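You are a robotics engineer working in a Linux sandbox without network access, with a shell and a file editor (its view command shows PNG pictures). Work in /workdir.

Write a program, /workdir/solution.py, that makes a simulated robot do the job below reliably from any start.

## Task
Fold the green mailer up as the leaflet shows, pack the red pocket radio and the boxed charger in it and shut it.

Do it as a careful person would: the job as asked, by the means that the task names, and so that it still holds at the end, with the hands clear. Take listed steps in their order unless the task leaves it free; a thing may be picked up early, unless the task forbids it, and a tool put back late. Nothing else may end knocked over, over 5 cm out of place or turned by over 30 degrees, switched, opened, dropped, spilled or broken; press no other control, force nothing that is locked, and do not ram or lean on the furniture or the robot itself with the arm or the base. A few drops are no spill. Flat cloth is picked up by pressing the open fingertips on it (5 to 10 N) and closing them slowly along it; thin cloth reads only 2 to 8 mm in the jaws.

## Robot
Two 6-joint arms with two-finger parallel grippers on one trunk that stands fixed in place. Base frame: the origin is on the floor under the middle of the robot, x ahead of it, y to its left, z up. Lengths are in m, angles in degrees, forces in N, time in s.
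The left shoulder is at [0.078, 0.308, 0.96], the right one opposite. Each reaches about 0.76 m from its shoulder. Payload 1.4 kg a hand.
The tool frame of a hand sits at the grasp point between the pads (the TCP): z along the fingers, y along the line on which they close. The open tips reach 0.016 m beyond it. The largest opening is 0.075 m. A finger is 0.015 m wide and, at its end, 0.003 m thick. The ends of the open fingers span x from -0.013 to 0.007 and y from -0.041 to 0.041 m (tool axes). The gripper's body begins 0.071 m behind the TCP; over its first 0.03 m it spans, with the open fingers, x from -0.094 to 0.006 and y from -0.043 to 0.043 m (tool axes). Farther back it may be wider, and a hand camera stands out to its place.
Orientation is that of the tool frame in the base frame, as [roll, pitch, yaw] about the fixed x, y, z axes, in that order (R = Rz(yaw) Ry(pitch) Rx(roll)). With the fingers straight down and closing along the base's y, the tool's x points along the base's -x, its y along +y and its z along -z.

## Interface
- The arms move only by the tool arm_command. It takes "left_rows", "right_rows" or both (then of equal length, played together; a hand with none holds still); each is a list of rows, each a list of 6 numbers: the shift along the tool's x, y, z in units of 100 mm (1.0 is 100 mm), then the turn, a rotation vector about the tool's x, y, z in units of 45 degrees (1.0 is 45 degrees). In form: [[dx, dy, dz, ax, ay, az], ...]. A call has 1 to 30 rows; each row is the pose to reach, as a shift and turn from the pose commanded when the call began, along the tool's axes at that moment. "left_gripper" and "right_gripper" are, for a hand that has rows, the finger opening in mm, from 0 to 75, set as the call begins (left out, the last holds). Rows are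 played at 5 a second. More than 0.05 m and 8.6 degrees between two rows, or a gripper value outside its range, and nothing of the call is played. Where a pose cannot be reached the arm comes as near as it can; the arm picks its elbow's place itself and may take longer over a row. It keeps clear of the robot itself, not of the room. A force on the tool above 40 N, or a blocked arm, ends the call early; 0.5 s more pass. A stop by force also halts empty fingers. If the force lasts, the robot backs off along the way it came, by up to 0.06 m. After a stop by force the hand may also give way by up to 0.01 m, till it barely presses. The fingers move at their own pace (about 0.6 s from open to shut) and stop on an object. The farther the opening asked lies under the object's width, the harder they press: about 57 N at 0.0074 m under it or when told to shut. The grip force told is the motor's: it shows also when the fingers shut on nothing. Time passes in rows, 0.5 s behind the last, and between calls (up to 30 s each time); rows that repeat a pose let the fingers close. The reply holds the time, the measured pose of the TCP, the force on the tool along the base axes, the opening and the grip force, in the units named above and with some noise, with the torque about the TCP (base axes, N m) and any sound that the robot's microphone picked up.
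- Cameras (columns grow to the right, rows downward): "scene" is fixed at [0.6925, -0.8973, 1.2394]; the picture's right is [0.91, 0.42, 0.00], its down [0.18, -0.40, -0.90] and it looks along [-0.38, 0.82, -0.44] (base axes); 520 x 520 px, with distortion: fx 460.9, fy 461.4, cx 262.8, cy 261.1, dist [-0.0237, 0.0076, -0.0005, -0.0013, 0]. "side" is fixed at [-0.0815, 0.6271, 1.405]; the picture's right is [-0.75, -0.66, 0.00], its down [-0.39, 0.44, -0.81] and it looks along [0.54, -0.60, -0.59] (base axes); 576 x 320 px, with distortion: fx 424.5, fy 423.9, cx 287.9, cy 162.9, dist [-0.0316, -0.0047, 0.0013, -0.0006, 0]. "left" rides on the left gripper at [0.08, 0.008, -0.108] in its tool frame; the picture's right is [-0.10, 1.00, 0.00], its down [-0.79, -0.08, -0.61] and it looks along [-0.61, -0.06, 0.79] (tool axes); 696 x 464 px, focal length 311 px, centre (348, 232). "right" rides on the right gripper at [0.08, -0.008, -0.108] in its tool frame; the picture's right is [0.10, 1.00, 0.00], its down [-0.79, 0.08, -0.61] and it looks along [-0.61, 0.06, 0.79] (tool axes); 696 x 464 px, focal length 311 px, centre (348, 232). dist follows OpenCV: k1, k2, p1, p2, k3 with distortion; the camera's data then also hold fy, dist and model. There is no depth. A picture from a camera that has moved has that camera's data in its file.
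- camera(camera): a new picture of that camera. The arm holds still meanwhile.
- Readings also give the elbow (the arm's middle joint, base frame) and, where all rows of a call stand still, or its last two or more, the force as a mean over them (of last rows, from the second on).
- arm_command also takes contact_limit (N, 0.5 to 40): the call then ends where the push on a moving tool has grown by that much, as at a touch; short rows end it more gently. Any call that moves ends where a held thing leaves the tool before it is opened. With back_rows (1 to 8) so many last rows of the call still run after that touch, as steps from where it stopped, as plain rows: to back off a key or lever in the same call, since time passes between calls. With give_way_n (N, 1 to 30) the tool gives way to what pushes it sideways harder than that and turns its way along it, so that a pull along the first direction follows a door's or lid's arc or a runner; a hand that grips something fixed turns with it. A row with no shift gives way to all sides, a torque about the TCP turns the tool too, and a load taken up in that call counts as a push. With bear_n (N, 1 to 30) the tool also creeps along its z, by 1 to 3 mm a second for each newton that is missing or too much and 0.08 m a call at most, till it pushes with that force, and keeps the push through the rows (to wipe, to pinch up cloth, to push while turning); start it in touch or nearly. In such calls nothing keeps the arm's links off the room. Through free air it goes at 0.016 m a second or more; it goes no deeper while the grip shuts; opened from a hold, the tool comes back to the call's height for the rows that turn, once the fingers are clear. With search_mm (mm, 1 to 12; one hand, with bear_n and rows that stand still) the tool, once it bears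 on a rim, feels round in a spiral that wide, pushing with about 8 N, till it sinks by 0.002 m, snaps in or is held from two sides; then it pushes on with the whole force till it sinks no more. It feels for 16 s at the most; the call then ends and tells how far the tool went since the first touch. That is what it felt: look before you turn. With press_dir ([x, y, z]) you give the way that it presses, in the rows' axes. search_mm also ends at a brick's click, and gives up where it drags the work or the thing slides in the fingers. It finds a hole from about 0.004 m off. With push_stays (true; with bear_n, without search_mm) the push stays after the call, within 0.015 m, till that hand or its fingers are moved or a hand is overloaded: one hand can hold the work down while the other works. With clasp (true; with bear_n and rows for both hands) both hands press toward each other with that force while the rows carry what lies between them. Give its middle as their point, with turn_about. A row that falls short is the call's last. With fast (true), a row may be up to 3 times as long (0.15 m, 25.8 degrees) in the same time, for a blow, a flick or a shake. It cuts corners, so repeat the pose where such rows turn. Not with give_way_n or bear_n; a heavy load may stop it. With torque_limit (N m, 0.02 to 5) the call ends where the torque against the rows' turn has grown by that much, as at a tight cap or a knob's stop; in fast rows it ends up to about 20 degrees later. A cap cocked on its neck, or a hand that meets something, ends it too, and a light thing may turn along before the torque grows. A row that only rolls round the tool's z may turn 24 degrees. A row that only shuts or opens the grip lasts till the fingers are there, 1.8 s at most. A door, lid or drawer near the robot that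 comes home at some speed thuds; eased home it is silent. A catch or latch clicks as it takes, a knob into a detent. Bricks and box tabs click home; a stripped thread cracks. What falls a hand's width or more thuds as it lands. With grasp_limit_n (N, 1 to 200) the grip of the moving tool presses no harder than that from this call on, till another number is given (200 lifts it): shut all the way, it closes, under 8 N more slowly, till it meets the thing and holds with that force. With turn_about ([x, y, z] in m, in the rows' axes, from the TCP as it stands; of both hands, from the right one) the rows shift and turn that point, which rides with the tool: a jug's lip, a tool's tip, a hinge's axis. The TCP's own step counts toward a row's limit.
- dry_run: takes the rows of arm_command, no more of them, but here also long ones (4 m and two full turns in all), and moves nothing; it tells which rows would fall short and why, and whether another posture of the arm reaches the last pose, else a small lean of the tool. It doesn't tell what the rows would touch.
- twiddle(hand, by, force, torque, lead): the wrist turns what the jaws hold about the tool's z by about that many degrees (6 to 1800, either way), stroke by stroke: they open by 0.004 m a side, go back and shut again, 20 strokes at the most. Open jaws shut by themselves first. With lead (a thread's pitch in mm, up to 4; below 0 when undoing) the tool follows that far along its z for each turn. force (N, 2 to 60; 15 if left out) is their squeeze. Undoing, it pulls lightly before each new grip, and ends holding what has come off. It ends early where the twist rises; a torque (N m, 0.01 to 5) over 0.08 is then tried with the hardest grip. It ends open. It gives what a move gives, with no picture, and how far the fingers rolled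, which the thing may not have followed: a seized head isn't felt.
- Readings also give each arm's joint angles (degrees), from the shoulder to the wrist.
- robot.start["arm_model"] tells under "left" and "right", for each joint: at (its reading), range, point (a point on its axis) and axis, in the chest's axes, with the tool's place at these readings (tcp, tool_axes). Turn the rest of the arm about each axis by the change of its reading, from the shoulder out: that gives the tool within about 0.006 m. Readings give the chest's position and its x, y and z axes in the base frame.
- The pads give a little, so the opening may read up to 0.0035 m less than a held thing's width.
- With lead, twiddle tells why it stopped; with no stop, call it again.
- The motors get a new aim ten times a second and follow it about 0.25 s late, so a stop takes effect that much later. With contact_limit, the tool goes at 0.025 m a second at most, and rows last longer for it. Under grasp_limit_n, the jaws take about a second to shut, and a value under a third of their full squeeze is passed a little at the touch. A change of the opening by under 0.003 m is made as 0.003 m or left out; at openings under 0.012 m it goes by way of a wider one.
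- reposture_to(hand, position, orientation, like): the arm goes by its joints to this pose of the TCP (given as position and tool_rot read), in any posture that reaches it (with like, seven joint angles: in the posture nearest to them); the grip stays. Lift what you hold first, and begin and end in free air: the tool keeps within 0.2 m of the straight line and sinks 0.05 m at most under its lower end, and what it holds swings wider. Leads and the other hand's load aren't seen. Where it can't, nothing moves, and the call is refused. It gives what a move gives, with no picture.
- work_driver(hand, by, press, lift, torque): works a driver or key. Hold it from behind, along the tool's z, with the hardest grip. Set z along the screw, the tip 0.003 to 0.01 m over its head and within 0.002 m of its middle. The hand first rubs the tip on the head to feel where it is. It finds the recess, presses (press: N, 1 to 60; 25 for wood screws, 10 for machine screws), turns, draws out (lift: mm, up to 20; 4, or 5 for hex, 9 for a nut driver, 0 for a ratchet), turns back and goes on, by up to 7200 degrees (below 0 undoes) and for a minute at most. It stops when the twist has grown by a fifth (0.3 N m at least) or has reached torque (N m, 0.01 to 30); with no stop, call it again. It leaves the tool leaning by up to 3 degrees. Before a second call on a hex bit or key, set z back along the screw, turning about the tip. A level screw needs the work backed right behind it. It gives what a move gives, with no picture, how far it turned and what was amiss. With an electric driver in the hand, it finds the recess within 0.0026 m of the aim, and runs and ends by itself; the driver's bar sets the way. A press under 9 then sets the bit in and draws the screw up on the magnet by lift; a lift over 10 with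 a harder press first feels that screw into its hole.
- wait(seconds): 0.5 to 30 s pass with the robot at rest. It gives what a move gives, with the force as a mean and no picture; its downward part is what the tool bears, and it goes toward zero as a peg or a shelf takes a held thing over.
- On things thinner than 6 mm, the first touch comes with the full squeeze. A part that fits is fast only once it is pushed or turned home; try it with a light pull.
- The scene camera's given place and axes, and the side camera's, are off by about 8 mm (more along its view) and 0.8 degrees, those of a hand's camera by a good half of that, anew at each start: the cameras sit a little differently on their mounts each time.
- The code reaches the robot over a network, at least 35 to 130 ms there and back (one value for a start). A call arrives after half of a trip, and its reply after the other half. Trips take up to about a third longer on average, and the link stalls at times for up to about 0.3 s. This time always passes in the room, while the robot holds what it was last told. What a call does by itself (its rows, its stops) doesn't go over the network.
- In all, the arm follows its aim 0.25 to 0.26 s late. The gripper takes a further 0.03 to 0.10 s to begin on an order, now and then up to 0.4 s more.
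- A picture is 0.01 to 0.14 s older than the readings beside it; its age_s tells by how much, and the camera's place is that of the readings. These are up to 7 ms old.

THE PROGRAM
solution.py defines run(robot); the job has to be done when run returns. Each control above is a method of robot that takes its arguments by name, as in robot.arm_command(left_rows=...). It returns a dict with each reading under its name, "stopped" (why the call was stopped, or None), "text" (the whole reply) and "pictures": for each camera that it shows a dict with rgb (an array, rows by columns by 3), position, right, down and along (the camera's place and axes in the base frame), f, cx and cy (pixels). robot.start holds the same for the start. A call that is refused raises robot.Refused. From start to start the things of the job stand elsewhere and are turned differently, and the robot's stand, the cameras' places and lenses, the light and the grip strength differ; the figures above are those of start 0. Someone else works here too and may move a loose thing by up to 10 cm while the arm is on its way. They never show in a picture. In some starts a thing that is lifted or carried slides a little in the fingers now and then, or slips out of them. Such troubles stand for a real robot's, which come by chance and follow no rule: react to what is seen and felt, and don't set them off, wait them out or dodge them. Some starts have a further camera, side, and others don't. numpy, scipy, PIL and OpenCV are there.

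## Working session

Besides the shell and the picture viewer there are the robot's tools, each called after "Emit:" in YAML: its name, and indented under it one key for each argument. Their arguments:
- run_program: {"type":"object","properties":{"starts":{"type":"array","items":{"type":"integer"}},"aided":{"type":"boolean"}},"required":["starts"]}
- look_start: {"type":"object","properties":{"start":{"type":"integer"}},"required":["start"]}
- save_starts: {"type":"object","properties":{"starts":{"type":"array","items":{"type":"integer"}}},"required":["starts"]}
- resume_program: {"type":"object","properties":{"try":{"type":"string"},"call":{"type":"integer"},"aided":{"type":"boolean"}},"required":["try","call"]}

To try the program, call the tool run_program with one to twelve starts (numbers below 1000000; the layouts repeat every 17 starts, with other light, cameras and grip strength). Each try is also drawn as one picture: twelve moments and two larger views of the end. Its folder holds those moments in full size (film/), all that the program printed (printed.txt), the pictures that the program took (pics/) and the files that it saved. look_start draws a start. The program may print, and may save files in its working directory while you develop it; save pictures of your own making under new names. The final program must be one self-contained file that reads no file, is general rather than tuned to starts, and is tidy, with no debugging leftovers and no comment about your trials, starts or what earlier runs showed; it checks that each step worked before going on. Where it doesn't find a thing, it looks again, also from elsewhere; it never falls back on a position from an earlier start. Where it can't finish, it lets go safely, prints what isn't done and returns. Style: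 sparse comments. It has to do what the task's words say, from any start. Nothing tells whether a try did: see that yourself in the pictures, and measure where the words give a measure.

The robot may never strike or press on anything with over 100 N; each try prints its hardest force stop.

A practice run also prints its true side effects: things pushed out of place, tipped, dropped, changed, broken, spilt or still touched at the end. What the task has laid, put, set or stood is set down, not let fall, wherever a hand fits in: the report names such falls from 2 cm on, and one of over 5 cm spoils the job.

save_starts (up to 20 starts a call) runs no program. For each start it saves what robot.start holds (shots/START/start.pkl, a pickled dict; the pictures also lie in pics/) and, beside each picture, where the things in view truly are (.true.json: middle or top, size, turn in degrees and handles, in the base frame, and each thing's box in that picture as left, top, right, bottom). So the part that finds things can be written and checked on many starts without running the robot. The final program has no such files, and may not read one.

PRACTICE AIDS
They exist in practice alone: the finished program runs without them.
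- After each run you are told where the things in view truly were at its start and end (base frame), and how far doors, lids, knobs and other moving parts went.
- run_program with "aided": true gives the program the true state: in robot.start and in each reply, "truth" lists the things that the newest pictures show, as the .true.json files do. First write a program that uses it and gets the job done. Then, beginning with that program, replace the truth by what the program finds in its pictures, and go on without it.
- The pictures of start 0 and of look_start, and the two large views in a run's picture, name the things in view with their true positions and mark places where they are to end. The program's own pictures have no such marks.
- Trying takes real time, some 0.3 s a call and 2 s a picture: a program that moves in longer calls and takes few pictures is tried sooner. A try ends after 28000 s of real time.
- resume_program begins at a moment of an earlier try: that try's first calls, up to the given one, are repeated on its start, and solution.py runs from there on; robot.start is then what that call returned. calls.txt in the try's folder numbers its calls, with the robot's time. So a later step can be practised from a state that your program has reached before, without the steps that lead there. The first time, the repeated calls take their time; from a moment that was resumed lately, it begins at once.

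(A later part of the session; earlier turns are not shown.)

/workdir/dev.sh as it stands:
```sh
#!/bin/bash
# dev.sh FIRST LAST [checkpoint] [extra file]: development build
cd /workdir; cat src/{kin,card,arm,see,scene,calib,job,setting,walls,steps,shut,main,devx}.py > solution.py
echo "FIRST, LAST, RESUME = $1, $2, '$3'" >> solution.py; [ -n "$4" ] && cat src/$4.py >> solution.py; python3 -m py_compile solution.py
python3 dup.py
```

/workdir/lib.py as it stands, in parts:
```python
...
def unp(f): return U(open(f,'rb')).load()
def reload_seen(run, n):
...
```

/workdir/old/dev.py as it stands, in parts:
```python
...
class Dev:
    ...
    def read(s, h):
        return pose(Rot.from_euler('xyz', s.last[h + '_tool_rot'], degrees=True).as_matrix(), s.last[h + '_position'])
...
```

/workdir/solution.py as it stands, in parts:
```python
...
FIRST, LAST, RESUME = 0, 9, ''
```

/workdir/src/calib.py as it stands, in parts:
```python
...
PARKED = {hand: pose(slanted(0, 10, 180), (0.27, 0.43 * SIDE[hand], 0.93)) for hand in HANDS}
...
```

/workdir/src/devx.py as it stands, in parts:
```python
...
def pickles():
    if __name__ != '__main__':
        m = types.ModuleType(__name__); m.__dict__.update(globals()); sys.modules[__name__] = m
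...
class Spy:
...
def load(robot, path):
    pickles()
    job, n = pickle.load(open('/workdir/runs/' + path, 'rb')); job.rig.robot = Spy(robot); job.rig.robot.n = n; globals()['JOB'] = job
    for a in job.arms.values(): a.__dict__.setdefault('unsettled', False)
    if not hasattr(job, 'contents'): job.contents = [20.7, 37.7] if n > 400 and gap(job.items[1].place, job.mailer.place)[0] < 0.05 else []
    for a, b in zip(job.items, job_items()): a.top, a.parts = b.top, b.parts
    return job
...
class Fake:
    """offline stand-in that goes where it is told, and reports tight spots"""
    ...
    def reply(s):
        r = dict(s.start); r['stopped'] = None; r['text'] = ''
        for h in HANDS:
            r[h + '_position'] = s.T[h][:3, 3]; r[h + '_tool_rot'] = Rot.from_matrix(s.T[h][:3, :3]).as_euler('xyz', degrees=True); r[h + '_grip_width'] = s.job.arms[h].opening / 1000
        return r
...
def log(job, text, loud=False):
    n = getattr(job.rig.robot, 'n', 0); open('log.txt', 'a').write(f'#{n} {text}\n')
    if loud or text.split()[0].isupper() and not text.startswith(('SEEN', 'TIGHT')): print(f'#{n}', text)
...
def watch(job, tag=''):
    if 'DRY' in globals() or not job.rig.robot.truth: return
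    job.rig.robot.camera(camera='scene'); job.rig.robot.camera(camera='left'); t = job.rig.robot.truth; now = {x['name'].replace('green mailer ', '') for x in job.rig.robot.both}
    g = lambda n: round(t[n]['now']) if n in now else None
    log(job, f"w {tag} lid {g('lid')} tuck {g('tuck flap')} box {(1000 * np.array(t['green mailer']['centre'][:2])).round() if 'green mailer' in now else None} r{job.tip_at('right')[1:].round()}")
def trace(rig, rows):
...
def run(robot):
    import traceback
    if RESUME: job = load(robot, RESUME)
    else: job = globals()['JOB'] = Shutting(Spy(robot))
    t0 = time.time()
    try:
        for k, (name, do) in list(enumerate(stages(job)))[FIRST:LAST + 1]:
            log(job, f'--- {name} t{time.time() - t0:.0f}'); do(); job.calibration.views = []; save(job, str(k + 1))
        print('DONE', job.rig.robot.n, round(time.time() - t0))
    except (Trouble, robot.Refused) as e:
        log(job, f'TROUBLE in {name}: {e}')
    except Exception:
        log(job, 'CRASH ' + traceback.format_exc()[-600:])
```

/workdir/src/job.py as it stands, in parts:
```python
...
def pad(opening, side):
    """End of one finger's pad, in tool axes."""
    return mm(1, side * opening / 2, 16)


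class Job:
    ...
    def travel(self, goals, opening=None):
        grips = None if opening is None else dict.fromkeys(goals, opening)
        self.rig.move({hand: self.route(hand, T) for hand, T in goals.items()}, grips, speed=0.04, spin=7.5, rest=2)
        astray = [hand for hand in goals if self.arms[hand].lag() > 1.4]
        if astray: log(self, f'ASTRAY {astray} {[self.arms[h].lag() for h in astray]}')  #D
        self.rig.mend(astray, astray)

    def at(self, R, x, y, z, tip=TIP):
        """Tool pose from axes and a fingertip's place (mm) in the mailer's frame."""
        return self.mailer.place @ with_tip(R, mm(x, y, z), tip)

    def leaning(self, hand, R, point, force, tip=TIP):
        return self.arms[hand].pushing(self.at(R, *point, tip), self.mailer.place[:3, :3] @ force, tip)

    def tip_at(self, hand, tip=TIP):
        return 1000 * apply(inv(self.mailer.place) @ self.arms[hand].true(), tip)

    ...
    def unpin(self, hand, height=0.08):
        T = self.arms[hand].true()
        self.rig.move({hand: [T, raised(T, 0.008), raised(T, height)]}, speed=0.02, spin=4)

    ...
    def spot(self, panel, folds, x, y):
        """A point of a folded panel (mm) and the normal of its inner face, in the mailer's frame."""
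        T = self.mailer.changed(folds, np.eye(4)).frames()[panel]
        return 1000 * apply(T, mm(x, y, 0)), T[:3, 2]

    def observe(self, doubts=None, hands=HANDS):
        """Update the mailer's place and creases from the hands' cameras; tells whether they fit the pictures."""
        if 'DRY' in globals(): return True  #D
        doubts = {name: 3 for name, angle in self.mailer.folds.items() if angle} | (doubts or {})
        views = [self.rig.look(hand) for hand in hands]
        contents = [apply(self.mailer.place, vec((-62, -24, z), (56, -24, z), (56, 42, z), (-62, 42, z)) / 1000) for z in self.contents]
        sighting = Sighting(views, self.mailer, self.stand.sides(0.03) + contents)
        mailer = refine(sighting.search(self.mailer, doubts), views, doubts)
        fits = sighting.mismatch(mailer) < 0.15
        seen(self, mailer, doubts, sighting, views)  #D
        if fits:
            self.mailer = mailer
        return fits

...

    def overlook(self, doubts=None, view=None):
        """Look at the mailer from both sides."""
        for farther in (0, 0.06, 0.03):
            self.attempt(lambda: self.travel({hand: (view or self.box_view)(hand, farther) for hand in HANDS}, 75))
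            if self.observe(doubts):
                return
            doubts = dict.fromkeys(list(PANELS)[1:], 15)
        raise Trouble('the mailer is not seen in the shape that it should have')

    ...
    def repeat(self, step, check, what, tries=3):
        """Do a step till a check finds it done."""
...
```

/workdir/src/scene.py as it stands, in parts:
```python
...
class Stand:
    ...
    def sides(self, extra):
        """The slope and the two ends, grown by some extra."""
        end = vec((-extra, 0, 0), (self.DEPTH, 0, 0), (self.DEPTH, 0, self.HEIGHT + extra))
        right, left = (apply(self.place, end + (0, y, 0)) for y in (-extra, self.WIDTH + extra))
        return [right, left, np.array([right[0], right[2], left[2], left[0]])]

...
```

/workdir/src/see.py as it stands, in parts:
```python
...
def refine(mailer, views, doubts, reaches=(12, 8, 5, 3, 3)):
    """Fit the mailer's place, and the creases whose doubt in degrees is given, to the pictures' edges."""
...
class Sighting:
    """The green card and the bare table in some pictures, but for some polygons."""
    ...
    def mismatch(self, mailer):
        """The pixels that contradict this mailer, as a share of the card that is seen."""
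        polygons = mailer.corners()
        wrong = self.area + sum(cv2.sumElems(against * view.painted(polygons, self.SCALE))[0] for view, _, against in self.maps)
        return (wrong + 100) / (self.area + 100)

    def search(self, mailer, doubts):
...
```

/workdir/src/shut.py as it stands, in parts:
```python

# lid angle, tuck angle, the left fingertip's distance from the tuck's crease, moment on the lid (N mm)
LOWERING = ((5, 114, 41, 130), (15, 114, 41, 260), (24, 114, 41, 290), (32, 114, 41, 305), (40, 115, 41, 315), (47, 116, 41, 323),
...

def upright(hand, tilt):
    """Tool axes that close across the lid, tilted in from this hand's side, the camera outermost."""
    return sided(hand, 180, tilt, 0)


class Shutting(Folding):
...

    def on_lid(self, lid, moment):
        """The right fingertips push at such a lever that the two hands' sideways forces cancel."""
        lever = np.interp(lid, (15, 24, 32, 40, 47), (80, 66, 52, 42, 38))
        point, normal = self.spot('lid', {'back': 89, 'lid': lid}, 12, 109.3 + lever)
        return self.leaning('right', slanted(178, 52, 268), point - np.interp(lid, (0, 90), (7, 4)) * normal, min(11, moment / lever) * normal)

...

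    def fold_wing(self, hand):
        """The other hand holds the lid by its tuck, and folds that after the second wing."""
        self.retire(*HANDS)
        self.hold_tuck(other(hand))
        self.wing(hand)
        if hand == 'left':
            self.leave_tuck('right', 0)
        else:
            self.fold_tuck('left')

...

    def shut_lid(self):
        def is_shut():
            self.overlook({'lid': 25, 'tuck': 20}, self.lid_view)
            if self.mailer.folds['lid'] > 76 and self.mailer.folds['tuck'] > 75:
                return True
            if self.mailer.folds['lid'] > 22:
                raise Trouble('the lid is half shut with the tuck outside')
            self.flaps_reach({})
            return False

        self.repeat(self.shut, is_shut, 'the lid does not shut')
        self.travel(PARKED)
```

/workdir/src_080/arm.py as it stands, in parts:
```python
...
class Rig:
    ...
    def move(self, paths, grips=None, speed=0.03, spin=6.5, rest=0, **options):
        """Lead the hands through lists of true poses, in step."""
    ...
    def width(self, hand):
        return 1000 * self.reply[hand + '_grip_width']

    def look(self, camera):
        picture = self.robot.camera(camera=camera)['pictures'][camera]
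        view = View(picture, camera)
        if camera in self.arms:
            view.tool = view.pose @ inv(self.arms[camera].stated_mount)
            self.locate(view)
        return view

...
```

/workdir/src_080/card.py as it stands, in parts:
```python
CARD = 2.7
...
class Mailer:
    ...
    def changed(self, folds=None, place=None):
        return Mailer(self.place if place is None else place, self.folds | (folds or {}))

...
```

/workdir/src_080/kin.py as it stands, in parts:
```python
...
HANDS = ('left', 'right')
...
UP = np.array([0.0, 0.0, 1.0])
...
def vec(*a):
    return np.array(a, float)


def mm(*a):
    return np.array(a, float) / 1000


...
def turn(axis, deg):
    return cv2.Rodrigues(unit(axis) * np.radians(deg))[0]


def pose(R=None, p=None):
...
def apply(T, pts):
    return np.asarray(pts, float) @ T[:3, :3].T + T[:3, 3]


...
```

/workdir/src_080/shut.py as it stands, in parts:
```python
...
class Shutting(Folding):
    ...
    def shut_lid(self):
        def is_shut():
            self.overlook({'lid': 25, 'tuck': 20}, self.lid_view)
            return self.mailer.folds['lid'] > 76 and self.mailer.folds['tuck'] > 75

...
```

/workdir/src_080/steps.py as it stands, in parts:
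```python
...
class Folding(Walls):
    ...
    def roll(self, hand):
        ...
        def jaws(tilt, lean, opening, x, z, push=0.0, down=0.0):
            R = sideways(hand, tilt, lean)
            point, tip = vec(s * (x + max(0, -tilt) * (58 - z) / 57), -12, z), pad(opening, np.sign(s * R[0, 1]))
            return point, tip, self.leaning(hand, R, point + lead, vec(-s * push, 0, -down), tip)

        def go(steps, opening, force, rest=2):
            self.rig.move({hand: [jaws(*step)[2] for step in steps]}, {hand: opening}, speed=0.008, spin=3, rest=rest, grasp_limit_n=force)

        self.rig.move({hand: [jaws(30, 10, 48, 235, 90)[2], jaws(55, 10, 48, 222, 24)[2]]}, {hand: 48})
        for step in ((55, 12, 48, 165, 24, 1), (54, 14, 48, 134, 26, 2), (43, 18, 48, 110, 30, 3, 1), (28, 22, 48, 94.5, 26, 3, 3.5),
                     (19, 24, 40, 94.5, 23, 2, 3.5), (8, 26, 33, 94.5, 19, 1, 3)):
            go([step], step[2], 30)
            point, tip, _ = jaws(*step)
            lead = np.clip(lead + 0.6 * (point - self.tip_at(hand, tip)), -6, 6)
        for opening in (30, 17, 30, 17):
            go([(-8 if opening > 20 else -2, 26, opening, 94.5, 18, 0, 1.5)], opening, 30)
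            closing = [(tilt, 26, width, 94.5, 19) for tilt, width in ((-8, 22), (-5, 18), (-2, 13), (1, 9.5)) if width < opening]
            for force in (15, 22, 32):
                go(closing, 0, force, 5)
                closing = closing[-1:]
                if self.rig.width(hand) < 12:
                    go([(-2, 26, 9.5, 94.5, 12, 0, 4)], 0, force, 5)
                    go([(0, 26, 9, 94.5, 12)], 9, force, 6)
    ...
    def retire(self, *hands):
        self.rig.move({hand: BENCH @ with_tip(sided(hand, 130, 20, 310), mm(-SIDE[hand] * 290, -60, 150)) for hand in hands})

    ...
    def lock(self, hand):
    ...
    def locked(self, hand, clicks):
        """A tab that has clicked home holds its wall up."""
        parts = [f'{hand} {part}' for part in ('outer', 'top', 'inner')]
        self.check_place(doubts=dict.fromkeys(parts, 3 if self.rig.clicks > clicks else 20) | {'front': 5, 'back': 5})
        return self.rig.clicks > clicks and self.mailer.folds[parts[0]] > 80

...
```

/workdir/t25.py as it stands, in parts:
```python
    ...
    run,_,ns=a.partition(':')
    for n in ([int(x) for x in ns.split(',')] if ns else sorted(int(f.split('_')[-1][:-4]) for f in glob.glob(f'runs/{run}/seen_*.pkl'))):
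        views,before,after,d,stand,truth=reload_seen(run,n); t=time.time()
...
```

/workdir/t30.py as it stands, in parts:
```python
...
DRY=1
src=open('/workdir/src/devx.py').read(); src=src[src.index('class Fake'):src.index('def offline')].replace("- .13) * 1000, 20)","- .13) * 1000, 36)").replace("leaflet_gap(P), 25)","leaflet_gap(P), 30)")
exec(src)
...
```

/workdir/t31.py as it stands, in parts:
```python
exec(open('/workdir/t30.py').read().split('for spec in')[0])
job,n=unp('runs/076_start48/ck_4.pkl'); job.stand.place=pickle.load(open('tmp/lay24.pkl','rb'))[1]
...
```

```bash
cd /workdir && for s in 35 37 41 44 45 46 49 50; do echo "== $s"; awk '/--- packing/{f=1} /--- shutting/{f=0} f' runs/081_start$s/log.txt | grep SEEN | sed 's/SEEN //' | cut -c1-150 | tail -5; done; grep -n "def check_place" -A14 src/*.py | cut -d- -f3- | cut -c1-200
```

```text
== 35
#470 [369. -33.] -90 moved [-1.  0.] 0 mis 0.025>0.018 err [9.0, -2.0, 1] 
#492 [368. -31.] -91 moved [-1.  1.] -0 mis 0.062>0.049 err [8.0, -0.0, 0] 
#497 [371. -33.] -91 moved [ 3. -1.] 0 mis 0.042>0.040 err [11.0, -2.0, 0] l=5/-1 t=-8/-0
#520 [368. -34.] -90 moved [-3. -2.] 1 mis 0.038>0.029 err [9.0, -2.0, 0] l=1/-0 t=-3/1 lw=97/94
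#545 [367. -33.] -90 moved [-1.  1.] 0 mis 0.039>0.032 err [9.0, -1.0, 0] l=0/1 t=40/38 rw=97/90
== 37
#454 [370. -31.] -90 moved [-0.  0.] 0 mis 0.009>0.009 err [-7.0, 5.0, 1] 
#476 [370. -30.] -90 moved [0. 1.] 0 mis 0.010>0.010 err [-7.0, 6.0, 1] 
#481 [369. -31.] -90 moved [-1. -0.] -1 mis 0.015>0.013 err [-8.0, 5.0, 1] l=5/-1 t=-1/-1
#504 [368. -32.] -90 moved [-1. -1.] 0 mis 0.025>0.012 err [-9.0, 5.0, 1] l=3/0 t=0/-0 lw=95/91
#529 [368. -31.] -89 moved [0. 0.] 1 mis 0.021>0.021 err [-9.0, 7.0, 2] l=-0/2 t=41/39 rw=96/92
== 41
#497 [367. -31.] -91 moved [0. 0.] -0 mis 0.011>0.011 err [-11.0, -4.0, -1] 
#519 [368. -31.] -90 moved [0. 1.] 0 mis 0.013>0.011 err [-10.0, -4.0, 0] 
#524 [368. -31.] -90 moved [ 0. -0.] 0 mis 0.011>0.011 err [-10.0, -4.0, 0] l=3/-1 t=-1/-1
#547 [366. -32.] -89 moved [-2. -1.] 1 mis 0.022>0.012 err [-11.0, -3.0, 1] l=-1/-0 t=1/0 lw=86/92
#572 [365. -31.] -88 moved [-1.  0.] 1 mis 0.021>0.019 err [-11.0, -2.0, 0] l=-1/1 t=39/38 rw=96/93
== 44
#487 [370. -31.] -90 moved [2. 0.] 0 mis 0.014>0.011 err [-13.0, 2.0, 0] 
#509 [369. -30.] -90 moved [-0.  1.] 0 mis 0.013>0.011 err [-14.0, 3.0, 0] 
#514 [369. -30.] -90 moved [-0. -0.] -0 mis 0.017>0.014 err [-14.0, 3.0, 0] l=9/-1 t=-3/-1
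#537 [367. -31.] -90 moved [-2. -1.] 0 mis 0.035>0.013 err [-15.0, 2.0, 0] l=6/-0 t=1/0 lw=92/90
#562 [369. -30.] -90 moved [2. 1.] 0 mis 0.031>0.021 err [-14.0, 4.0, 1] l=1/1 t=40/38 rw=95/93
== 45
#492 [368. -31.] -91 moved [-1.  0.] 0 mis 0.013>0.012 err [-3.0, -1.0, -1] 
#514 [368. -30.] -91 moved [-0.  1.] 0 mis 0.013>0.011 err [-3.0, -0.0, -1] 
#519 [369. -31.] -90 moved [ 1. -0.] 0 mis 0.012>0.011 err [-2.0, -1.0, 0] l=2/-1 t=0/-1
#542 [368. -32.] -90 moved [-1. -2.] 1 mis 0.021>0.014 err [-3.0, -1.0, 0] l=-1/-0 t=2/0 lw=98/93
#567 [372. -32.] -90 moved [4. 1.] 0 mis 0.054>0.017 err [-4.0, 0.0, 0] l=0/1 t=38/36 rw=92/89
== 46
#432 [364. -32.] -90 moved [-2.  1.] 0 mis 0.015>0.012 err [1.0, -3.0, 0] 
#454 [364. -30.] -90 moved [-1.  2.] 0 mis 0.016>0.015 err [1.0, -1.0, 0] 
#459 [364. -31.] -90 moved [ 0. -1.] -1 mis 0.020>0.015 err [1.0, -2.0, 0] l=8/-1 t=-6/-1
#482 [362. -32.] -89 moved [-2. -1.] 1 mis 0.033>0.015 err [1.0, -2.0, 1] l=1/-0 t=-1/1 lw=101/93
#507 [361. -31.] -87 moved [-1.  1.] 2 mis 0.024>0.024 err [1.0, -0.0, 2] l=0/1 t=40/39 rw=90/91
== 49
#451 [367. -31.] -91 moved [-1.  0.] 0 mis 0.012>0.011 err [-7.0, -4.0, -1] 
#487 [368. -31.] -90 moved [1. 1.] 0 mis 0.018>0.013 err [-6.0, -4.0, 0] 
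#492 [368. -31.] -90 moved [ 0. -0.] 0 mis 0.017>0.013 err [-6.0, -4.0, 0] l=9/-1 t=-7/-1
#515 [366. -32.] -89 moved [-2. -1.] 1 mis 0.030>0.015 err [-8.0, -3.0, 1] l=2/-0 t=-0/0 lw=98/93
#540 [365. -31.] -88 moved [-0.  1.] 0 mis 0.018>0.015 err [-8.0, -2.0, 1] l=-1/1 t=39/38 rw=94/92
== 50
#451 [368. -32.] -90 moved [-1.  0.] -0 mis 0.022>0.021 err [-3.0, 6.0, 2] 
#473 [368. -31.] -90 moved [-0.  1.] 0 mis 0.016>0.014 err [-3.0, 7.0, 2] 
#478 [368. -31.] -90 moved [ 0. -0.] 0 mis 0.017>0.017 err [-3.0, 7.0, 2] l=8/-1 t=-3/-1
#501 [365. -31.] -89 moved [-3. -0.] 2 mis 0.048>0.023 err [-5.0, 8.0, 2] l=1/-0 t=1/1 lw=99/92
#526 [366. -33.] -88 moved [ 1. -2.] 0 mis 0.037>0.024 err [-5.0, 8.0, 2] l=0/1 t=41/39 rw=97/91
src/walls.py:94:    def check_place(self, shift=0.025, angle=7, **viewpoint):
        """Look at the mailer, and draw it back to its working place if it has strayed."""
        for _ in range(4):
            self.overlook(**viewpoint)
            if np.all(np.less(gap(self.mailer.place, self.home), (shift, angle))):
                return
            turned = abs(wrap(yaw_of(self.mailer.place) - yaw_of(self.home))) > 45
            way = self.turning_way()[3:] if turned else [blend(self.mailer.place, self.home, s) for s in (0.33, 0.67, 1)]
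            self.attempt(lambda: self.carry(way))
        raise Trouble('the mailer cannot be brought to where both hands reach it')
```

```bash
cd /workdir && python3 - <<'E'
import glob,re
for d in sorted(glob.glob('runs/08[01]_start*')):
    try: L=open(d+'/trace.txt').read().split('\n')
    except: continue
    out=[]
    for i,l in enumerate(L):
        if ' roll<lock' in l and 'w48' in l and 'go<' not in l:
            rows=[x for x in L[i+1:i+9] if 'go<' in x][2:6]
            out.append(l.split()[2]+' '+' '.join('%d/%s,%s'%(int(re.search(r'tip\[.*?, .*?, (\d+)',x)[1])-740,*re.search(r'F\[.*?, (.*?), (.*?)\]',x).groups()) for x in rows))
    print(d[5:8],d[-2:],' | '.join(out[:2]))
E
grep -n "class Sighting" -A62 src/see.py | cut -d- -f2- | cut -c1-190
```

```text
080 35 l 50/2,0 50/10,13 54/14,22 17/0,2 | r 50/-2,-1 35/-3,1 29/-2,2 20/-1,3
080 36 l 49/1,-1 36/3,3 29/2,3 22/2,3 | r 48/-1,0 39/-4,5 25/-1,2 19/-1,1
080 39 l 49/1,-1 43/6,7 29/1,1 25/2,2 | r 49/-1,0 36/-1,2 28/-2,4 19/0,2
080 40 l 50/2,0 40/2,3 33/2,3 23/2,3 | r 49/-1,0 36/-1,1 30/-1,3 20/-1,3
080 41 l 49/2,-1 37/3,3 30/1,3 22/2,3 | r 48/-1,0 36/-1,1 30/-1,3 20/-1,3
080 42 l 50/2,0 40/4,4 30/3,4 20/1,3 | r 48/-1,-1 40/-4,6 24/-2,3 19/-1,1
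080 44 
080 48 r 48/-1,0 36/-2,1 30/-2,3 19/-1,3
081 35 l 50/2,0 39/3,5 29/3,4 20/2,3 | r 48/-1,0 37/-2,2 31/-2,4 20/-2,3
081 37 l 51/1,0 38/2,2 31/2,4 20/1,3 | r 48/-1,0 36/-2,2 29/-1,4 20/-1,2
081 38 l 50/2,0 40/2,3 30/2,4 19/0,3 | r 49/-2,-1 37/-2,2 29/-2,3 20/-1,2
081 39 l 51/2,0 40/4,4 29/2,4 20/1,2 | r 49/-1,0 36/-3,2 29/-1,4 18/-1,3
081 40 l 49/1,-1 46/7,9 46/8,14 48/10,19 | l 46/1,-2 40/6,7 40/7,14 44/8,19
081 41 l 49/2,0 41/4,4 29/2,4 20/2,2 | r 49/-2,1 38/-2,1 31/-2,4 20/-1,3
081 43 l 51/2,0 46/8,8 35/0,0 32/3,3 | r 49/-1,-1 46/-9,10 43/-11,20 45/-10,25
081 44 l 50/1,0 40/3,3 32/2,3 19/1,2 | r 49/-1,0 35/-1,2 29/-2,4 20/-1,2
081 45 l 50/1,-1 38/2,3 30/2,4 20/1,2 | r 49/-1,0 37/-2,2 29/-2,4 20/-1,4
081 46 l 51/1,-1 40/2,4 33/2,3 21/2,3 | r 49/-1,0 36/-1,1 30/-1,3 19/-1,3
081 49 l 50/2,1 44/4,4 36/2,3 24/1,3 | r 50/-1,0 36/-2,1 30/-2,3 18/-1,1
081 50 l 50/2,0 37/2,3 30/1,4 22/2,3 | r 49/-1,0 36/-2,1 29/-1,3 20/-1,2
204:class Sighting:
    """The green card and the bare table in some pictures, but for some polygons."""
    SCALE = 2

    def __init__(self, views, mailer, ignored):
        self.maps = []
        for view in views:
            outside = 1 - view.painted(ignored, self.SCALE)
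            green, plain = (image[::self.SCALE, ::self.SCALE] * outside for image in (view.green, view.plain))
            labels = label(green)[0]
            near = cv2.dilate(view.painted(mailer.corners(), self.SCALE), np.ones((15, 15), np.uint8)) > 0
            card = np.isin(labels, labels[near & (labels > 0)])
            self.maps.append((view, card, cv2.erode(plain.astype(np.uint8), np.ones((3, 3), np.uint8)) - card.astype(np.float32)))
        self.area = sum(card.sum() for _, card, _ in self.maps)

    def mismatch(self, mailer):
        """The pixels that contradict this mailer, as a share of the card that is seen."""
        polygons = mailer.corners()
        wrong = self.area + sum(cv2.sumElems(against * view.painted(polygons, self.SCALE))[0] for view, _, against in self.maps)
        return (wrong + 100) / (self.area + 100)

    def search(self, mailer, doubts):
        spread = vec(10, 35, 35, *doubts.values())
        cost = lambda x: self.mismatch(mailer.varied(x, doubts)) + 0.0005 * np.sum((x / spread) ** 2)
        x = np.zeros(len(spread))
        for scale, reach in ((1, 3), (1, 5), (0.5, 4), (0.5, 2), (0.25, 2), (0.25, 2), (0.1, 2)):
            for step in np.diag(scale * spread):
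                if step.max() >= 2.5:
                    x = min((x + k * step for k in range(-reach, reach + 1)), key=cost)
        return mailer.varied(x, doubts)
```

```bash
cd /workdir && cat t41.py && for s in 35 37 38 39 44 46 49; do grep SEEN runs/081_start$s/log.txt | tail -1 | cut -c1-130; done; python3 t41.py 081_start35 608
```

```text
from lib import *
run,n=sys.argv[1],int(sys.argv[2])
views,before,after,creases,stand,truth=reload_seen(run,n)
s=Sighting(views,before,stand.sides(0.03))
im=Image.new('RGB',(696*len(views),464))
for i,(v,card,ag) in enumerate(s.maps):
    a=np.array(draw(v,after if len(sys.argv)<4 else before))
    m=cv2.resize((card&(v.painted(after.corners(),2)==0)).astype(np.uint8),a.shape[1::-1],interpolation=cv2.INTER_NEAREST)>0
    a[m]=(255,255,0)
    for pts in stand.sides(0.03):
        pts=clipped(pts,v.pose)
        if len(pts)>2: cv2.polylines(a,[np.round(v.project(pts)).astype(np.int32)],True,(0,255,255),1)
    im.paste(Image.fromarray(a),(696*i,0))
im.save('tmp/m.png'); print(s.mismatch(before),s.mismatch(after))
#608 SEEN [366. -37.] -93 moved [-1. -4.] -3 mis 0.218>0.081 err [-4.0, -1.0, 1] l=162/91 t=90/88
#592 SEEN [373. -34.] -92 moved [ 5. -2.] -3 mis 0.079>0.019 err [-10.0, 5.0, 1] l=137/91 t=90/-99
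#585 SEEN [365. -33.] -89 moved [ 1. -1.] -2 mis 0.033>0.023 err [-9.0, -4.0, 0] l=84/-99 t=90/-99
#611 SEEN [382. -38.] -94 moved [14. -5.] -5 mis 0.331>0.030 err [-8.0, -4.0, -1] l=147/89 t=95/-99
#625 SEEN [379. -31.] -96 moved [10. -1.] -7 mis 0.177>0.018 err [-16.0, 3.0, 1] l=130/90 t=90/-99
#570 SEEN [371. -34.] -93 moved [10. -3.] -5 mis 0.292>0.026 err [-2.0, -0.0, 0] l=146/90 t=90/-99
#603 SEEN [376. -35.] -94 moved [10. -4.] -5 mis 0.213>0.023 err [-9.0, -5.0, -1] l=85/86 t=90/-99
0.14093248561913413 0.0522252497729337
```

View /workdir/tmp/m.png

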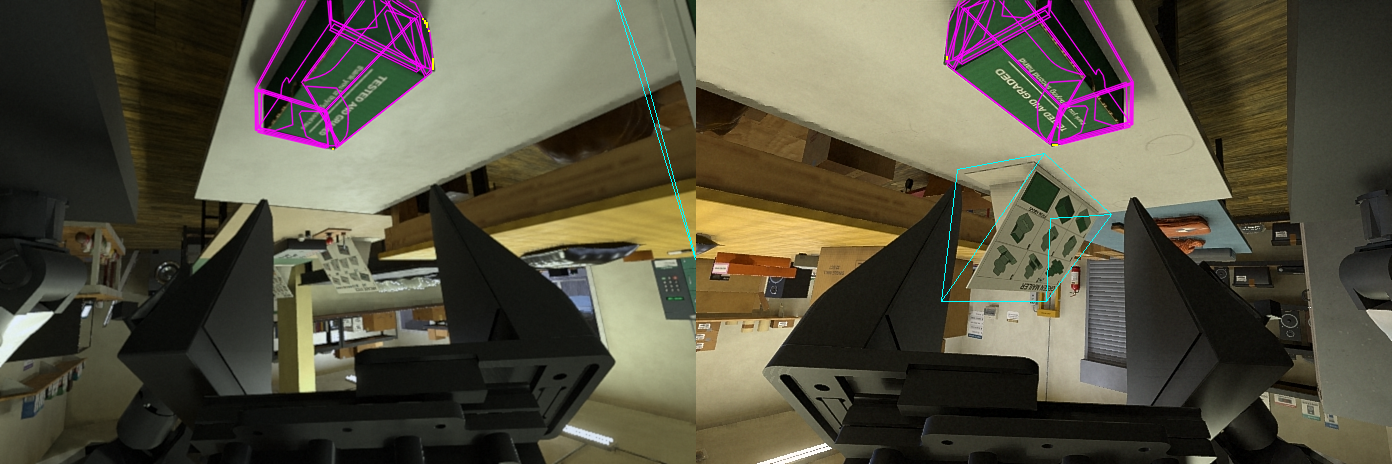

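```bash
cd /workdir && rm -rf src_081 && cp -r src src_081 && grep -n "observe(" src/*.py | grep -v "src/[xy]" && python3 - <<'E'
import re
p='src/shut.py'; s=open(p).read()
a=s.index("# lid angle, tuck angle"); b=s.index("def upright")
s=s[:a]+s[b:]
a=s.index("    def on_lid("); b=s.index("    def fold_wing(")
s=s[:a]+'''    def lead_pad(self, side, steps):
        """Lead the left hand's nearer (-1) or farther (1) fingertip through steps of lean, place, force and opening."""
        lead = np.zeros(3)
        for lean, point, force, opening in steps:
            R = turn((1, 0, 0), lean) @ upright('left', 15)
            tip = pad(opening, side * np.sign(R[1, 1]))
            self.rig.move({'left': self.leaning('left', R, point + lead, force, tip)}, {'left': opening}, speed=0.008, spin=4, rest=1, grasp_limit_n=15)
            watch(self, f'lean{lean:.0f} w{opening:.0f}/{self.rig.width("left"):.1f} grip{self.rig.reply["left_finger_force"]:.1f} err{(self.tip_at("left", tip) - point).round()}')  #D
            lead = np.clip(lead + 0.6 * (point - self.tip_at('left', tip)), -8, 8)

    def on_tuck(self, lid, tuck, push, down=0.0):
        """The step that sets the fingers astride the tuck's crease, the nearer one on the tuck."""
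        point, normal = self.spot('tuck', {'back': 90, 'lid': lid, 'tuck': tuck}, 0, 247.3)
        lean = max(0, lid + tuck / 2 - 90)
        across = (38 * np.sin(np.radians(tuck)) + CARD) / np.cos(np.radians(lid - lean))
        opening = min(75, across + np.interp(tuck, (38, 92, 118), (22, 8, 0)))
        return lean, point - np.interp(tuck, (38, 90), (5, 3)) * normal, push * normal - down * UP, opening

    def on_lid(self, lid, lean, opening, down):
        point, normal = self.spot('lid', {'back': 90, 'lid': lid}, 0, 171.3)
        return lean, point - 3 * normal, -down * UP, opening

    def shut(self):
        """Pinch the tuck toward the lid, lower both till the tuck is behind the front wall, and press the lid home."""
        self.retire(*HANDS)
        lid, tuck = self.mailer.folds['lid'], self.mailer.folds['tuck']
        lean, point, _, opening = self.on_tuck(lid, tuck - 25, 0)
        R = turn((1, 0, 0), lean) @ upright('left', 15)
        first = self.at(R, *point, pad(opening, -np.sign(R[1, 1])))
        self.rig.move({'left': [pose(p=self.mailer.place[:3, :3] @ mm(-110, -20, 5)) @ first, first]}, {'left': opening})
        folding = [self.on_tuck(max(lid, np.interp(angle, (38, 48, 62, 92, 106, 118), (1, 8, 11, 13, 16, 26))), angle, np.interp(angle - tuck, (0, 45), (1, 5.5)))
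                   for angle in np.linspace(tuck, 118, 7)]
        self.lead_pad(-1, folding + [self.on_tuck(angle, 127, 0, 5.5) for angle in np.linspace(max(lid, 30), 68, 5)])
        self.lead_pad(1, [self.on_lid(*step) for step in ((70, 22, 40, 6), (73, 8, 50, 6), (81, 0, 62, 7), (90, 0, 62, 9), (92, 0, 62, 9))])
        self.unpin('left', 0.05)
        self.mailer = self.mailer.changed(dict.fromkeys(('back', 'left wing', 'right wing'), 90))
        self.retire(*HANDS)

'''+s[b:]
a=s.index("    def shut_lid(")
s=s[:a]+'''    def is_shut(self):
        self.overlook({'lid': 5, 'tuck': 6}, self.lid_view, [{'lid': lid, 'tuck': tuck} for lid, tuck in ((90, 90), (50, 58), (30, 60), (8, 50))])
        return self.mailer.folds['lid'] > 78 and self.mailer.folds['tuck'] > 75

    def shut_lid(self):
        self.repeat(self.shut, self.is_shut, 'the lid does not shut', 4)
        self.travel(PARKED)
'''
open(p,'w').write(s)

p='src/job.py'; s=open(p).read()
s=s.replace("def observe(self, doubts=None, hands=HANDS):","def observe(self, doubts=None, guesses=({},)):")
s=s.replace("views = [self.rig.look(hand) for hand in hands]\n        contents","views = [self.rig.look(hand) for hand in HANDS]\n        contents")
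s=s.replace("        mailer = refine(sighting.search(self.mailer, doubts), views, doubts)\n","        mailer = refine(min((sighting.search(self.mailer.changed(guess), doubts) for guess in guesses), key=sighting.mismatch), views, doubts)\n")
s=s.replace("def overlook(self, doubts=None, view=None):","def overlook(self, doubts=None, view=None, guesses=({},)):").replace("if self.observe(doubts):","if self.observe(doubts, guesses):")
open(p,'w').write(s)

p='src/steps.py'; s=open(p).read()
a=s.index("        self.rig.move({hand: [jaws(30, 10, 48"); b=s.index("        for opening in (30, 17, 30, 17):")
s=s[:a]+'''        def follow(*steps):
            for step in steps:
                go([step], step[2], 30)
                point, tip, _ = jaws(*step)
                lag = point - self.tip_at(hand, tip)
                lead[:] = np.clip(lead + 0.6 * lag, -6, 6)
                log(self, f'roll {step} lag {lag.round()} F {np.round(self.rig.reply.get(hand + "_mean force", 0))}')  #D
            return lag

        self.rig.move({hand: [jaws(30, 10, 48, 235, 90)[2], jaws(55, 10, 48, 222, 24)[2]]}, {hand: 48})
        follow((55, 12, 48, 165, 24, 1), (54, 14, 48, 134, 26, 2), (46, 18, 48, 110, 31, 3))
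        # The inner wall jams on the ears unless the outer one is upright before it goes down.
        for push in (5, 8, 11):
            if follow((43, 20, 48, 94.5, 32, push), (28, 22, 48, 94.5, 26, push - 1, 3.5))[2] > -6:
                break
        follow((19, 24, 40, 94.5, 23, 2, 3.5), (8, 26, 33, 94.5, 19, 1, 3))
'''+s[b:]
open(p,'w').write(s)

p='src/devx.py'; s=open(p).read()
s=s.replace("""    if RESUME: job = load(robot, RESUME)
""","""    global FIRST, LAST
    if RESUME:
        pickles(); path = min(RESUME.split(','), key=lambda c: abs(pickle.load(open('/workdir/runs/' + c, 'rb'))[0].rig.reply['time'] - robot.start['time']))
        job = load(robot, path); name = path.split('ck_')[1][:-4]; print('from', path)
        if FIRST < 0:
            first = int(name) if name.isdigit() else {'left_bent': 5, 'right_bent': 6}[name]; FIRST, LAST = first, first + LAST
            if 'bent' in name:
                ls = Folding.lock_side
                def once(job, hand):
                    Folding.lock_side = ls; clicks = job.rig.clicks
                    job.repeat(lambda: job.lock(hand), lambda: job.locked(hand, clicks), f'the {hand} side wall does not lock', 1)
                Folding.lock_side = once
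""").replace("    if RESUME: job","XX")
s=s.replace("    else: job = globals()['JOB'] = Shutting(Spy(robot))","    else: job = globals()['JOB'] = Shutting(Spy(robot))")
open(p,'w').write(s)
E
grep -n "observe(" src/{job,setting,walls,steps,shut}.py; ./dev.sh -1 0 081_start41/ck_9.pkl; cat t30.py | head -30; cat lib.py | head -40
```

```text
src/job.py:160:    def observe(self, doubts=None, hands=HANDS):
src/job.py:198:            if self.observe(doubts):
src/walls.py:76:        if not self.observe(doubts):
src/job.py:160:    def observe(self, doubts=None, guesses=({},)):
src/job.py:198:            if self.observe(doubts, guesses):
src/walls.py:76:        if not self.observe(doubts):
# t30.py RUN c,y ... : tight spots of the later stages with the box at (c, y)
exec(open('/workdir/lib.py').read())
import io,contextlib,ast
DRY=1
src=open('/workdir/src/devx.py').read(); src=src[src.index('class Fake'):src.index('def offline')].replace("- .13) * 1000, 20)","- .13) * 1000, 36)").replace("leaflet_gap(P), 25)","leaflet_gap(P), 30)")
exec(src)
def log(*a,**k): pass
tab=stage=log
_push,_true,TAB=Arm.pushing,Arm.true,{}
key=lambda T: tuple((T[:3,3]*1e5).round())
def pushing(s,T,f,p=TIP):
    A=_push(s,T,f,p); TAB[key(s.reading_for(A))]=T; return A
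Arm.pushing=pushing
Arm.true=lambda s,read=None: TAB[key(s.wanted)] if read is None and key(s.wanted) in TAB else _true(s,s.wanted if read is None else read)
Job.clamp=lambda s,h,f: s.rig.move({}, {h: 2})
Job.lift_edge=lambda s,h,arc,reach,R,st: s.rig.move({h: [s.at(R,*(arc.point(0,reach+10)+z*UP),pad(46, np.sign(R[:, 1] @ arc.out(0)))) for z in (40,0)]},{h:46})
leaflet_gap=lambda P: 1000*job.stand.clearance(P).min()
for spec in sys.argv[2:]:
    job,n=unp(f'runs/{sys.argv[1]}/ck_4.pkl'); v=list(map(float,spec.split(',')))+[-90]
    if os.environ.get('LAY'): job.stand.place=pickle.load(open(f'tmp/lay{os.environ["LAY"]}.pkl','rb'))[1]
    if os.environ.get('ST'): job.stand=Stand(*eval(os.environ['ST']))
    job.rig.robot=Fake(job); job.home=on_table(*v[:3]); job.mailer=job.mailer.changed({'back':78},place=job.home)
    print('==',spec)
    job.mailer=job.mailer.changed({'back':78}); print([round(1000*float(job.stand.clearance(apply(job.home,mm(*p))))) for p in ((-255,128,35),(-155,100,9),(-131,125,130))])
    steps=[('carry',lambda: job.carry([job.home])),('view',lambda: job.travel({h: job.flank_view(h,0) for h in HANDS})),('L',lambda: job.retire(*HANDS)),('pinR',lambda: job.pin_base('right')),('Lback',lambda: job.ear('left','back')),('Lfront',lambda: job.ear('left','front')),('sb',lambda: job.stand_by('right')),
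      ('L',lambda: job.retire(*HANDS)),('pinL',lambda: job.pin_base('left')),('Rback',lambda: job.ear('right','back')),('Rfront',lambda: job.ear('right','front')),
      ('upF',lambda: job.press_up('right','front')),('upB',lambda: job.press_up('right','back')),('sb',lambda: job.stand_by('left')),('L',lambda: job.retire(*HANDS)),
      ('Lside',lambda: job.side('left')),('hold',lambda: job.hold_walls('right')),('Lroll',lambda: job.roll('left')),('Lseat',lambda: job.seat('left')),('L',lambda: job.retire(*HANDS)),
      ('Rside',lambda: job.side('right')),('Rlock',lambda: job.lock('right'))]
    if os.environ.get('LATE'): steps=[('Lwing',lambda: job.fold_wing('left')),('Rwing',lambda: job.fold_wing('right')),('shut',job.shut)]; job.mailer=job.mailer.changed({'back':90,'front':90})
import glob,json,pickle,sys,time,os
from PIL import Image
from mont import mont
for f in ('kin','card','arm','see','scene','calib','job','setting','walls','steps','shut','main','devx'): exec(open(f'/workdir/src/{f}.py').read())
np.set_printoptions(suppress=True,precision=2,linewidth=200)
def readpic(f):
    p=json.load(open(f[:-4]+'.json')); p['rgb']=np.array(Image.open(f).convert('RGB')); return p
def draw(v,mailer=None,edges=None):
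    im=v.rgb.copy()
    if mailer is not None:
        for n,T in v.faces(mailer).items():
            pts=clipped(apply(T,CORNERS[n]),v.pose)
            if len(pts)>2: cv2.polylines(im,[np.round(v.project(pts)*8).astype(np.int32)],True,(255,0,255),1,cv2.LINE_AA,3)
    if edges is not None:
        for u in edges.uv: cv2.circle(im,(int(u[0]+.5),int(u[1]+.5)),1,(255,255,0),-1)
    return Image.fromarray(im)
class U(pickle.Unpickler):
    def find_class(s,m,n): return globals()[n] if m=='<run_path>' else super().find_class(m,n)
def unp(f): return U(open(f,'rb')).load()
def reload_seen(run, n):
    cams, before, after, creases, stand, truth = unp(f'/workdir/runs/{run}/seen_{n}.pkl')
    calls = [int(l.split()[0]) for l in open(f'/workdir/runs/{run}/calls.txt') if 'camera' in l]
    fs = sorted(glob.glob(f'/workdir/runs/{run}/pics/*.png'), key=lambda f: int(os.path.basename(f).split('_')[0]))
    of = dict(zip(calls[::-1], fs[::-1])); views = []
    for k, (c, P) in enumerate(cams):
        f = of[n - len(cams) + 1 + k]; assert c in f, f
        v = View(readpic(f), c); v.pose = P; views.append(v)
    return views, before, after, creases, stand, truth
def show_fit(views, m, out='tmp/m.png'):
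    im = Image.new('RGB', (696 * len(views), 464)); [im.paste(draw(v, m), (696 * i, 0)) for i, v in enumerate(views)]; im.save('/workdir/' + out)
def pic_of(run, n):
    calls = [int(l.split()[0]) for l in open(f'/workdir/runs/{run}/calls.txt') if 'camera' in l]
    fs = sorted(glob.glob(f'/workdir/runs/{run}/pics/*.png'), key=lambda f: int(os.path.basename(f).split('_')[0]))
    return dict(zip(calls[::-1], fs[::-1]))[n]
```

```bash
cd /workdir && cat > t53.py <<'E'
exec(open('/workdir/t30.py').read().split("for spec in")[0])
for lid,tuck in ((1,39),(50,60),(33,62)):
    job,n=unp('runs/081_start41/ck_9.pkl'); job.rig.robot=Fake(job); job.mailer=job.mailer.changed({'lid':lid,'tuck':tuck}); print('==',lid,tuck)
    job.rig.robot.card=0
    job.shut()
    print([ (round(l),p.round().tolist(),round(w)) for l,p,f,w in [job.on_tuck(max(lid, np.interp(a, (38, 48, 62, 92, 106, 118), (1, 8, 11, 13, 16, 26))),a,0) for a in np.linspace(tuck,118,7)]+[job.on_tuck(a,127,0) for a in (30,68)]])
E
python3 t53.py; cat > t54.py <<'E'
from lib import *
cv2.setNumThreads(1)
for run in sys.argv[1:]:
    n=max(int(f.split('_')[-1][:-4]) for f in glob.glob(f'runs/{run}/seen_*.pkl'))
    views,before,after,creases,stand,truth=reload_seen(run,n)
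    contents=[apply(before.place, vec((-62, -24, z), (56, -24, z), (56, 42, z), (-62, 42, z)) / 1000) for z in (20.7,37.7)]
    s=Sighting(views,before,stand.sides(0.03)+contents); d={name: 3 for name, angle in before.folds.items() if angle}|{'lid':5,'tuck':6}
    out=[]
    for l,t in ((90,90),(50,58),(30,60),(8,50)):
        m=s.search(before.changed({'lid':l,'tuck':t}),d); out.append((round(s.mismatch(m),3),round(m.folds['lid']),round(m.folds['tuck']),m))
    m=refine(min(out,key=lambda o:o[0])[3],views,d)
    print(run,[o[:3] for o in out],'->',round(m.folds['lid']),round(m.folds['tuck']),round(s.mismatch(m),3),'true',truth['lid'],truth['tuck'])
E
python3 t54.py 081_start{41,45,50,35,49} & python3 t54.py 081_start{37,38,39,44,46}; wait
```

```text
== 1 39
  #2 shut<<module> {'ljoint': -8}
  #3 lead_pad<shut {'ljoint': 2}
  #21 retire<shut {'l:tuck': -1}
[(0, [0.0, 27.0, 191.0], 48), (0, [0.0, 5.0, 180.0], 51), (0, [0.0, -4.0, 170.0], 53), (0, [0.0, -8.0, 160.0], 52), (0, [0.0, -9.0, 150.0], 50), (0, [0.0, -10.0, 139.0], 45), (0, [0.0, -17.0, 120.0], 40), (4, [0.0, -16.0, 112.0], 37), (42, [0.0, -34.0, 59.0], 37)]
== 50 60
[(0, [0.0, -62.0, 114.0], 72), (0, [0.0, -60.0, 108.0], 73), (0, [0.0, -57.0, 102.0], 74), (4, [0.0, -52.0, 97.0], 67), (9, [0.0, -48.0, 93.0], 59), (14, [0.0, -42.0, 89.0], 51), (19, [0.0, -36.0, 87.0], 42), (4, [0.0, -16.0, 112.0], 37), (42, [0.0, -34.0, 59.0], 37)]
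== 33 62
  #21 retire<shut {'l:lid': -1, 'l:tuck': -1}
[(0, [0.0, -41.0, 144.0], 59), (0, [0.0, -41.0, 137.0], 60), (0, [0.0, -39.0, 131.0], 59), (0, [0.0, -37.0, 125.0], 57), (0, [0.0, -33.0, 120.0], 54), (0, [0.0, -29.0, 115.0], 49), (2, [0.0, -24.0, 111.0], 42), (4, [0.0, -16.0, 112.0], 37), (42, [0.0, -34.0, 59.0], 37)]
081_start41 [(np.float64(0.141), 80, 75), (np.float64(0.029), 58, 52), (np.float64(0.031), 42, 69), (np.float64(0.079), 33, 38)] -> 52 65 0.023 true 51.5 62.5
081_start45 [(np.float64(0.023), 58, 54), (np.float64(0.019), 52, 55), (np.float64(0.057), 38, 69), (np.float64(0.089), 26, 77)] -> 51 55 0.017 true 52.8 50.0
081_start50 [(np.float64(0.321), 90, 78), (np.float64(0.043), 45, 46), (np.float64(0.032), 40, 51), (np.float64(0.084), 20, 62)] -> 37 54 0.022 true 34.1 54.6
081_start35 [(np.float64(0.055), 98, 90), (np.float64(0.062), 88, 61), (np.float64(0.058), 75, 81), (np.float64(0.201), 33, 5)] -> 97 90 0.093 true 91.3 88.3
081_start49 [(np.float64(0.048), 95, 90), (np.float64(0.052), 92, 67), (np.float64(0.139), 38, 108), (np.float64(0.165), 33, 11)] -> 86 90 0.022 true 85.6 93.8
081_start37 [(np.float64(0.046), 92, 90), (np.float64(0.038), 88, 82), (np.float64(0.17), 32, 12), (np.float64(0.185), 28, 14)] -> 84 86 0.018 true 91.1 88.5
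081_start38 [(np.float64(0.025), 88, 90), (np.float64(0.027), 85, 82), (np.float64(0.036), 78, 87), (np.float64(0.227), 28, 8)] -> 84 90 0.023 true 91.5 88.1
081_start39 [(np.float64(0.071), 100, 90), (np.float64(0.043), 92, 64), (np.float64(0.054), 75, 84), (np.float64(0.167), 33, 5)] -> 85 83 0.023 true 89.3 90.2
081_start44 [(np.float64(0.052), 95, 90), (np.float64(0.039), 90, 76), (np.float64(0.082), 65, 84), (np.float64(0.193), 30, 14)] -> 84 85 0.019 true 90.4 89.2
081_start46 [(np.float64(0.073), 98, 90), (np.float64(0.06), 92, 64), (np.float64(0.07), 70, 84), (np.float64(0.151), 43, -1)] -> 91 64 0.129 true 89.8 89.8
```

```bash
cd /workdir && python3 - <<'E'
p='src/shut.py'; s=open(p).read()
s=s.replace("lean = max(0, lid + tuck / 2 - 90)","lean = max(np.interp(tuck, (38, 77), (12, 0)), lid + tuck / 2 - 90)")
s=s.replace("upright('left', 15)","upright('left', 20)")
s=s.replace("return self.mailer.folds['lid'] > 78 and self.mailer.folds['tuck'] > 75","return self.mailer.folds['lid'] > 76")
open(p,'w').write(s)
p='src/job.py'; s=open(p).read()
s=s.replace("refine(min((sighting.search(self.mailer.changed(guess), doubts) for guess in guesses), key=sighting.mismatch), views, doubts)","min((refine(sighting.search(self.mailer.changed(guess), doubts), views, doubts) for guess in guesses), key=sighting.mismatch)")
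open(p,'w').write(s)
E
python3 t53.py | grep -v "^\[" ; ./dev.sh -1 0 081_start41/ck_9.pkl,081_start45/ck_9.pkl,081_start50/ck_9.pkl,081_start40/ck_left_bent.pkl,081_start43/ck_right_bent.pkl
```

```text
== 1 39
  #21 retire<shut {'l:tuck': 0}
== 50 60
== 33 62
  #21 retire<shut {'l:lid': -1, 'l:tuck': -1}
```

Emit:
resume_program:
  try: "081_start41"
  call: 572
  aided: true

```text
start 41: the program ran to its end; ended at 1181 s after 63 calls; force stops 0; side effects: none; picture: runs/082_start41/film.png
truly, at the start (base frame, m): green mailer middle [0.309, -0.064, 0.741], turned 143.0 degrees; red pocket radio middle [0.282, -0.352, 0.749], turned -169.0 degrees; green mailer inside top [0.307, -0.067, 0.743], turned 143.0 degrees; boxed charger middle [0.287, 0.228, 0.748], turned 105.0 degrees; green mailer left back ear middle [0.352, -0.194, 0.741], turned to 0.0 degrees (shut 90.0, open 0.0); green mailer left lid wing middle [0.296, -0.253, 0.741], turned to 0.0 degrees (shut 90.0, open 0.0); green mailer left outer wall middle [0.408, -0.137, 0.741], turned to -0.0 degrees (shut 90.0, open 0.0); green mailer back wall middle [0.261, -0.128, 0.741], turned to -0.0 degrees (shut 90.0, open 0.0); green mailer left wall top middle [0.434, -0.156, 0.741], turned to -0.0 degrees (shut 90.0, open 0.0); green mailer lid middle [0.214, -0.192, 0.741], turned to -0.0 degrees (shut 90.0, open 0.0); green mailer left inner wall middle [0.459, -0.175, 0.741], turned to -0.0 degrees (shut 90.0, open 0.0); green mailer right front ear middle [0.267, 0.067, 0.741], turned to -0.0 degrees (shut 90.0, open 0.0); green mailer tuck flap middle [0.169, -0.252, 0.741], turned to -0.0 degrees (shut 90.0, open 0.0); green mailer right outer wall middle [0.211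, 0.01, 0.741], turned to -0.0 degrees (shut 90.0, open 0.0); green mailer right wall top middle [0.185, 0.029, 0.741], turned to -0.0 degrees (shut 90.0, open 0.0); green mailer left front ear middle [0.447, -0.068, 0.741], turned to -0.0 degrees (shut 90.0, open 0.0)
truly, at the end (base frame, m): green mailer middle [0.372, -0.027, 0.741], turned -89.0 degrees; red pocket radio middle [0.382, -0.014, 0.752], turned -88.0 degrees; boxed charger middle [0.381, -0.043, 0.769], turned 91.0 degrees; leaflet middle [0.527, 0.32, 0.873], turned -80.0 degrees; green mailer right wall top middle [0.373, -0.117, 0.799], turned to 94.8 degrees (shut 90.0, open 0.0); green mailer right front ear middle [0.343, -0.117, 0.769], turned to 89.4 degrees (shut 90.0, open 0.0); green mailer right outer wall middle [0.373, -0.12, 0.771], turned to 89.6 degrees (shut 90.0, open 0.0); green mailer right inner wall middle [0.373, -0.113, 0.771], turned to 84.5 degrees (shut 90.0, open 0.0); green mailer right lid wing middle [0.374, -0.108, 0.776], turned to 92.8 degrees (shut 90.0, open 0.0); green mailer left wall top middle [0.37, 0.063, 0.799], turned to 94.2 degrees (shut 90.0, open 0.0); green mailer left outer wall middle [0.37, 0.067, 0.771], turned to 89.5 degrees (shut 90.0, open 0.0); green mailer left inner wall middle [0.37, 0.06, 0.771], turned to 85.0 degrees (shut 90.0, open 0.0); green mailer left lid wing middle [0.372, 0.054, 0.776], turned to 92.5 degrees (shut 90.0, open 0.0); green mailer left back ear middle [0.399, 0.064, 0.769], turned to 89.5 degrees (shut 90.0, open 0.0); green mailer lid middle [0.372, -0.027, 0.797], turned to 91.3 degrees (shut 90.0, open 0.0); green mailer front wall middle [0.32, -0.028, 0.77], turned to 89.1 degrees (shut 90.0, open 0.0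)
truly, parts that move: green mailer left back ear turns from 90 (shut) to 0 (open) degrees: 0 at the start, -22.1 to 154.8 on the way, 89.5 at the end; green mailer left lid wing turns from 90 (shut) to 0 (open) degrees: 0 at the start, -0.6 to 172 on the way, 92.5 at the end; green mailer left outer wall turns from 90 (shut) to 0 (open) degrees: -0 at the start, -0 to 90.4 on the way, 89.5 at the end; green mailer back wall turns from 90 (shut) to 0 (open) degrees: -0 at the start, -0 to 147.1 on the way, 91.3 at the end; green mailer left wall top turns from 90 (shut) to 0 (open) degrees: -0 at the start, -0 to 95.3 on the way, 94.2 at the end; green mailer lid turns from 90 (shut) to 0 (open) degrees: -0 at the start, -3.1 to 91.3 on the way, 91.3 at the end; green mailer left inner wall turns from 90 (shut) to 0 (open) degrees: -0 at the start, -1.4 to 111.2 on the way, 85 at the end; green mailer right front ear turns from 90 (shut) to 0 (open) degrees: -0 at the start, -21.2 to 167.7 on the way, 89.4 at the end
from 081_start41/ck_9.pkl
DONE 635 91
```

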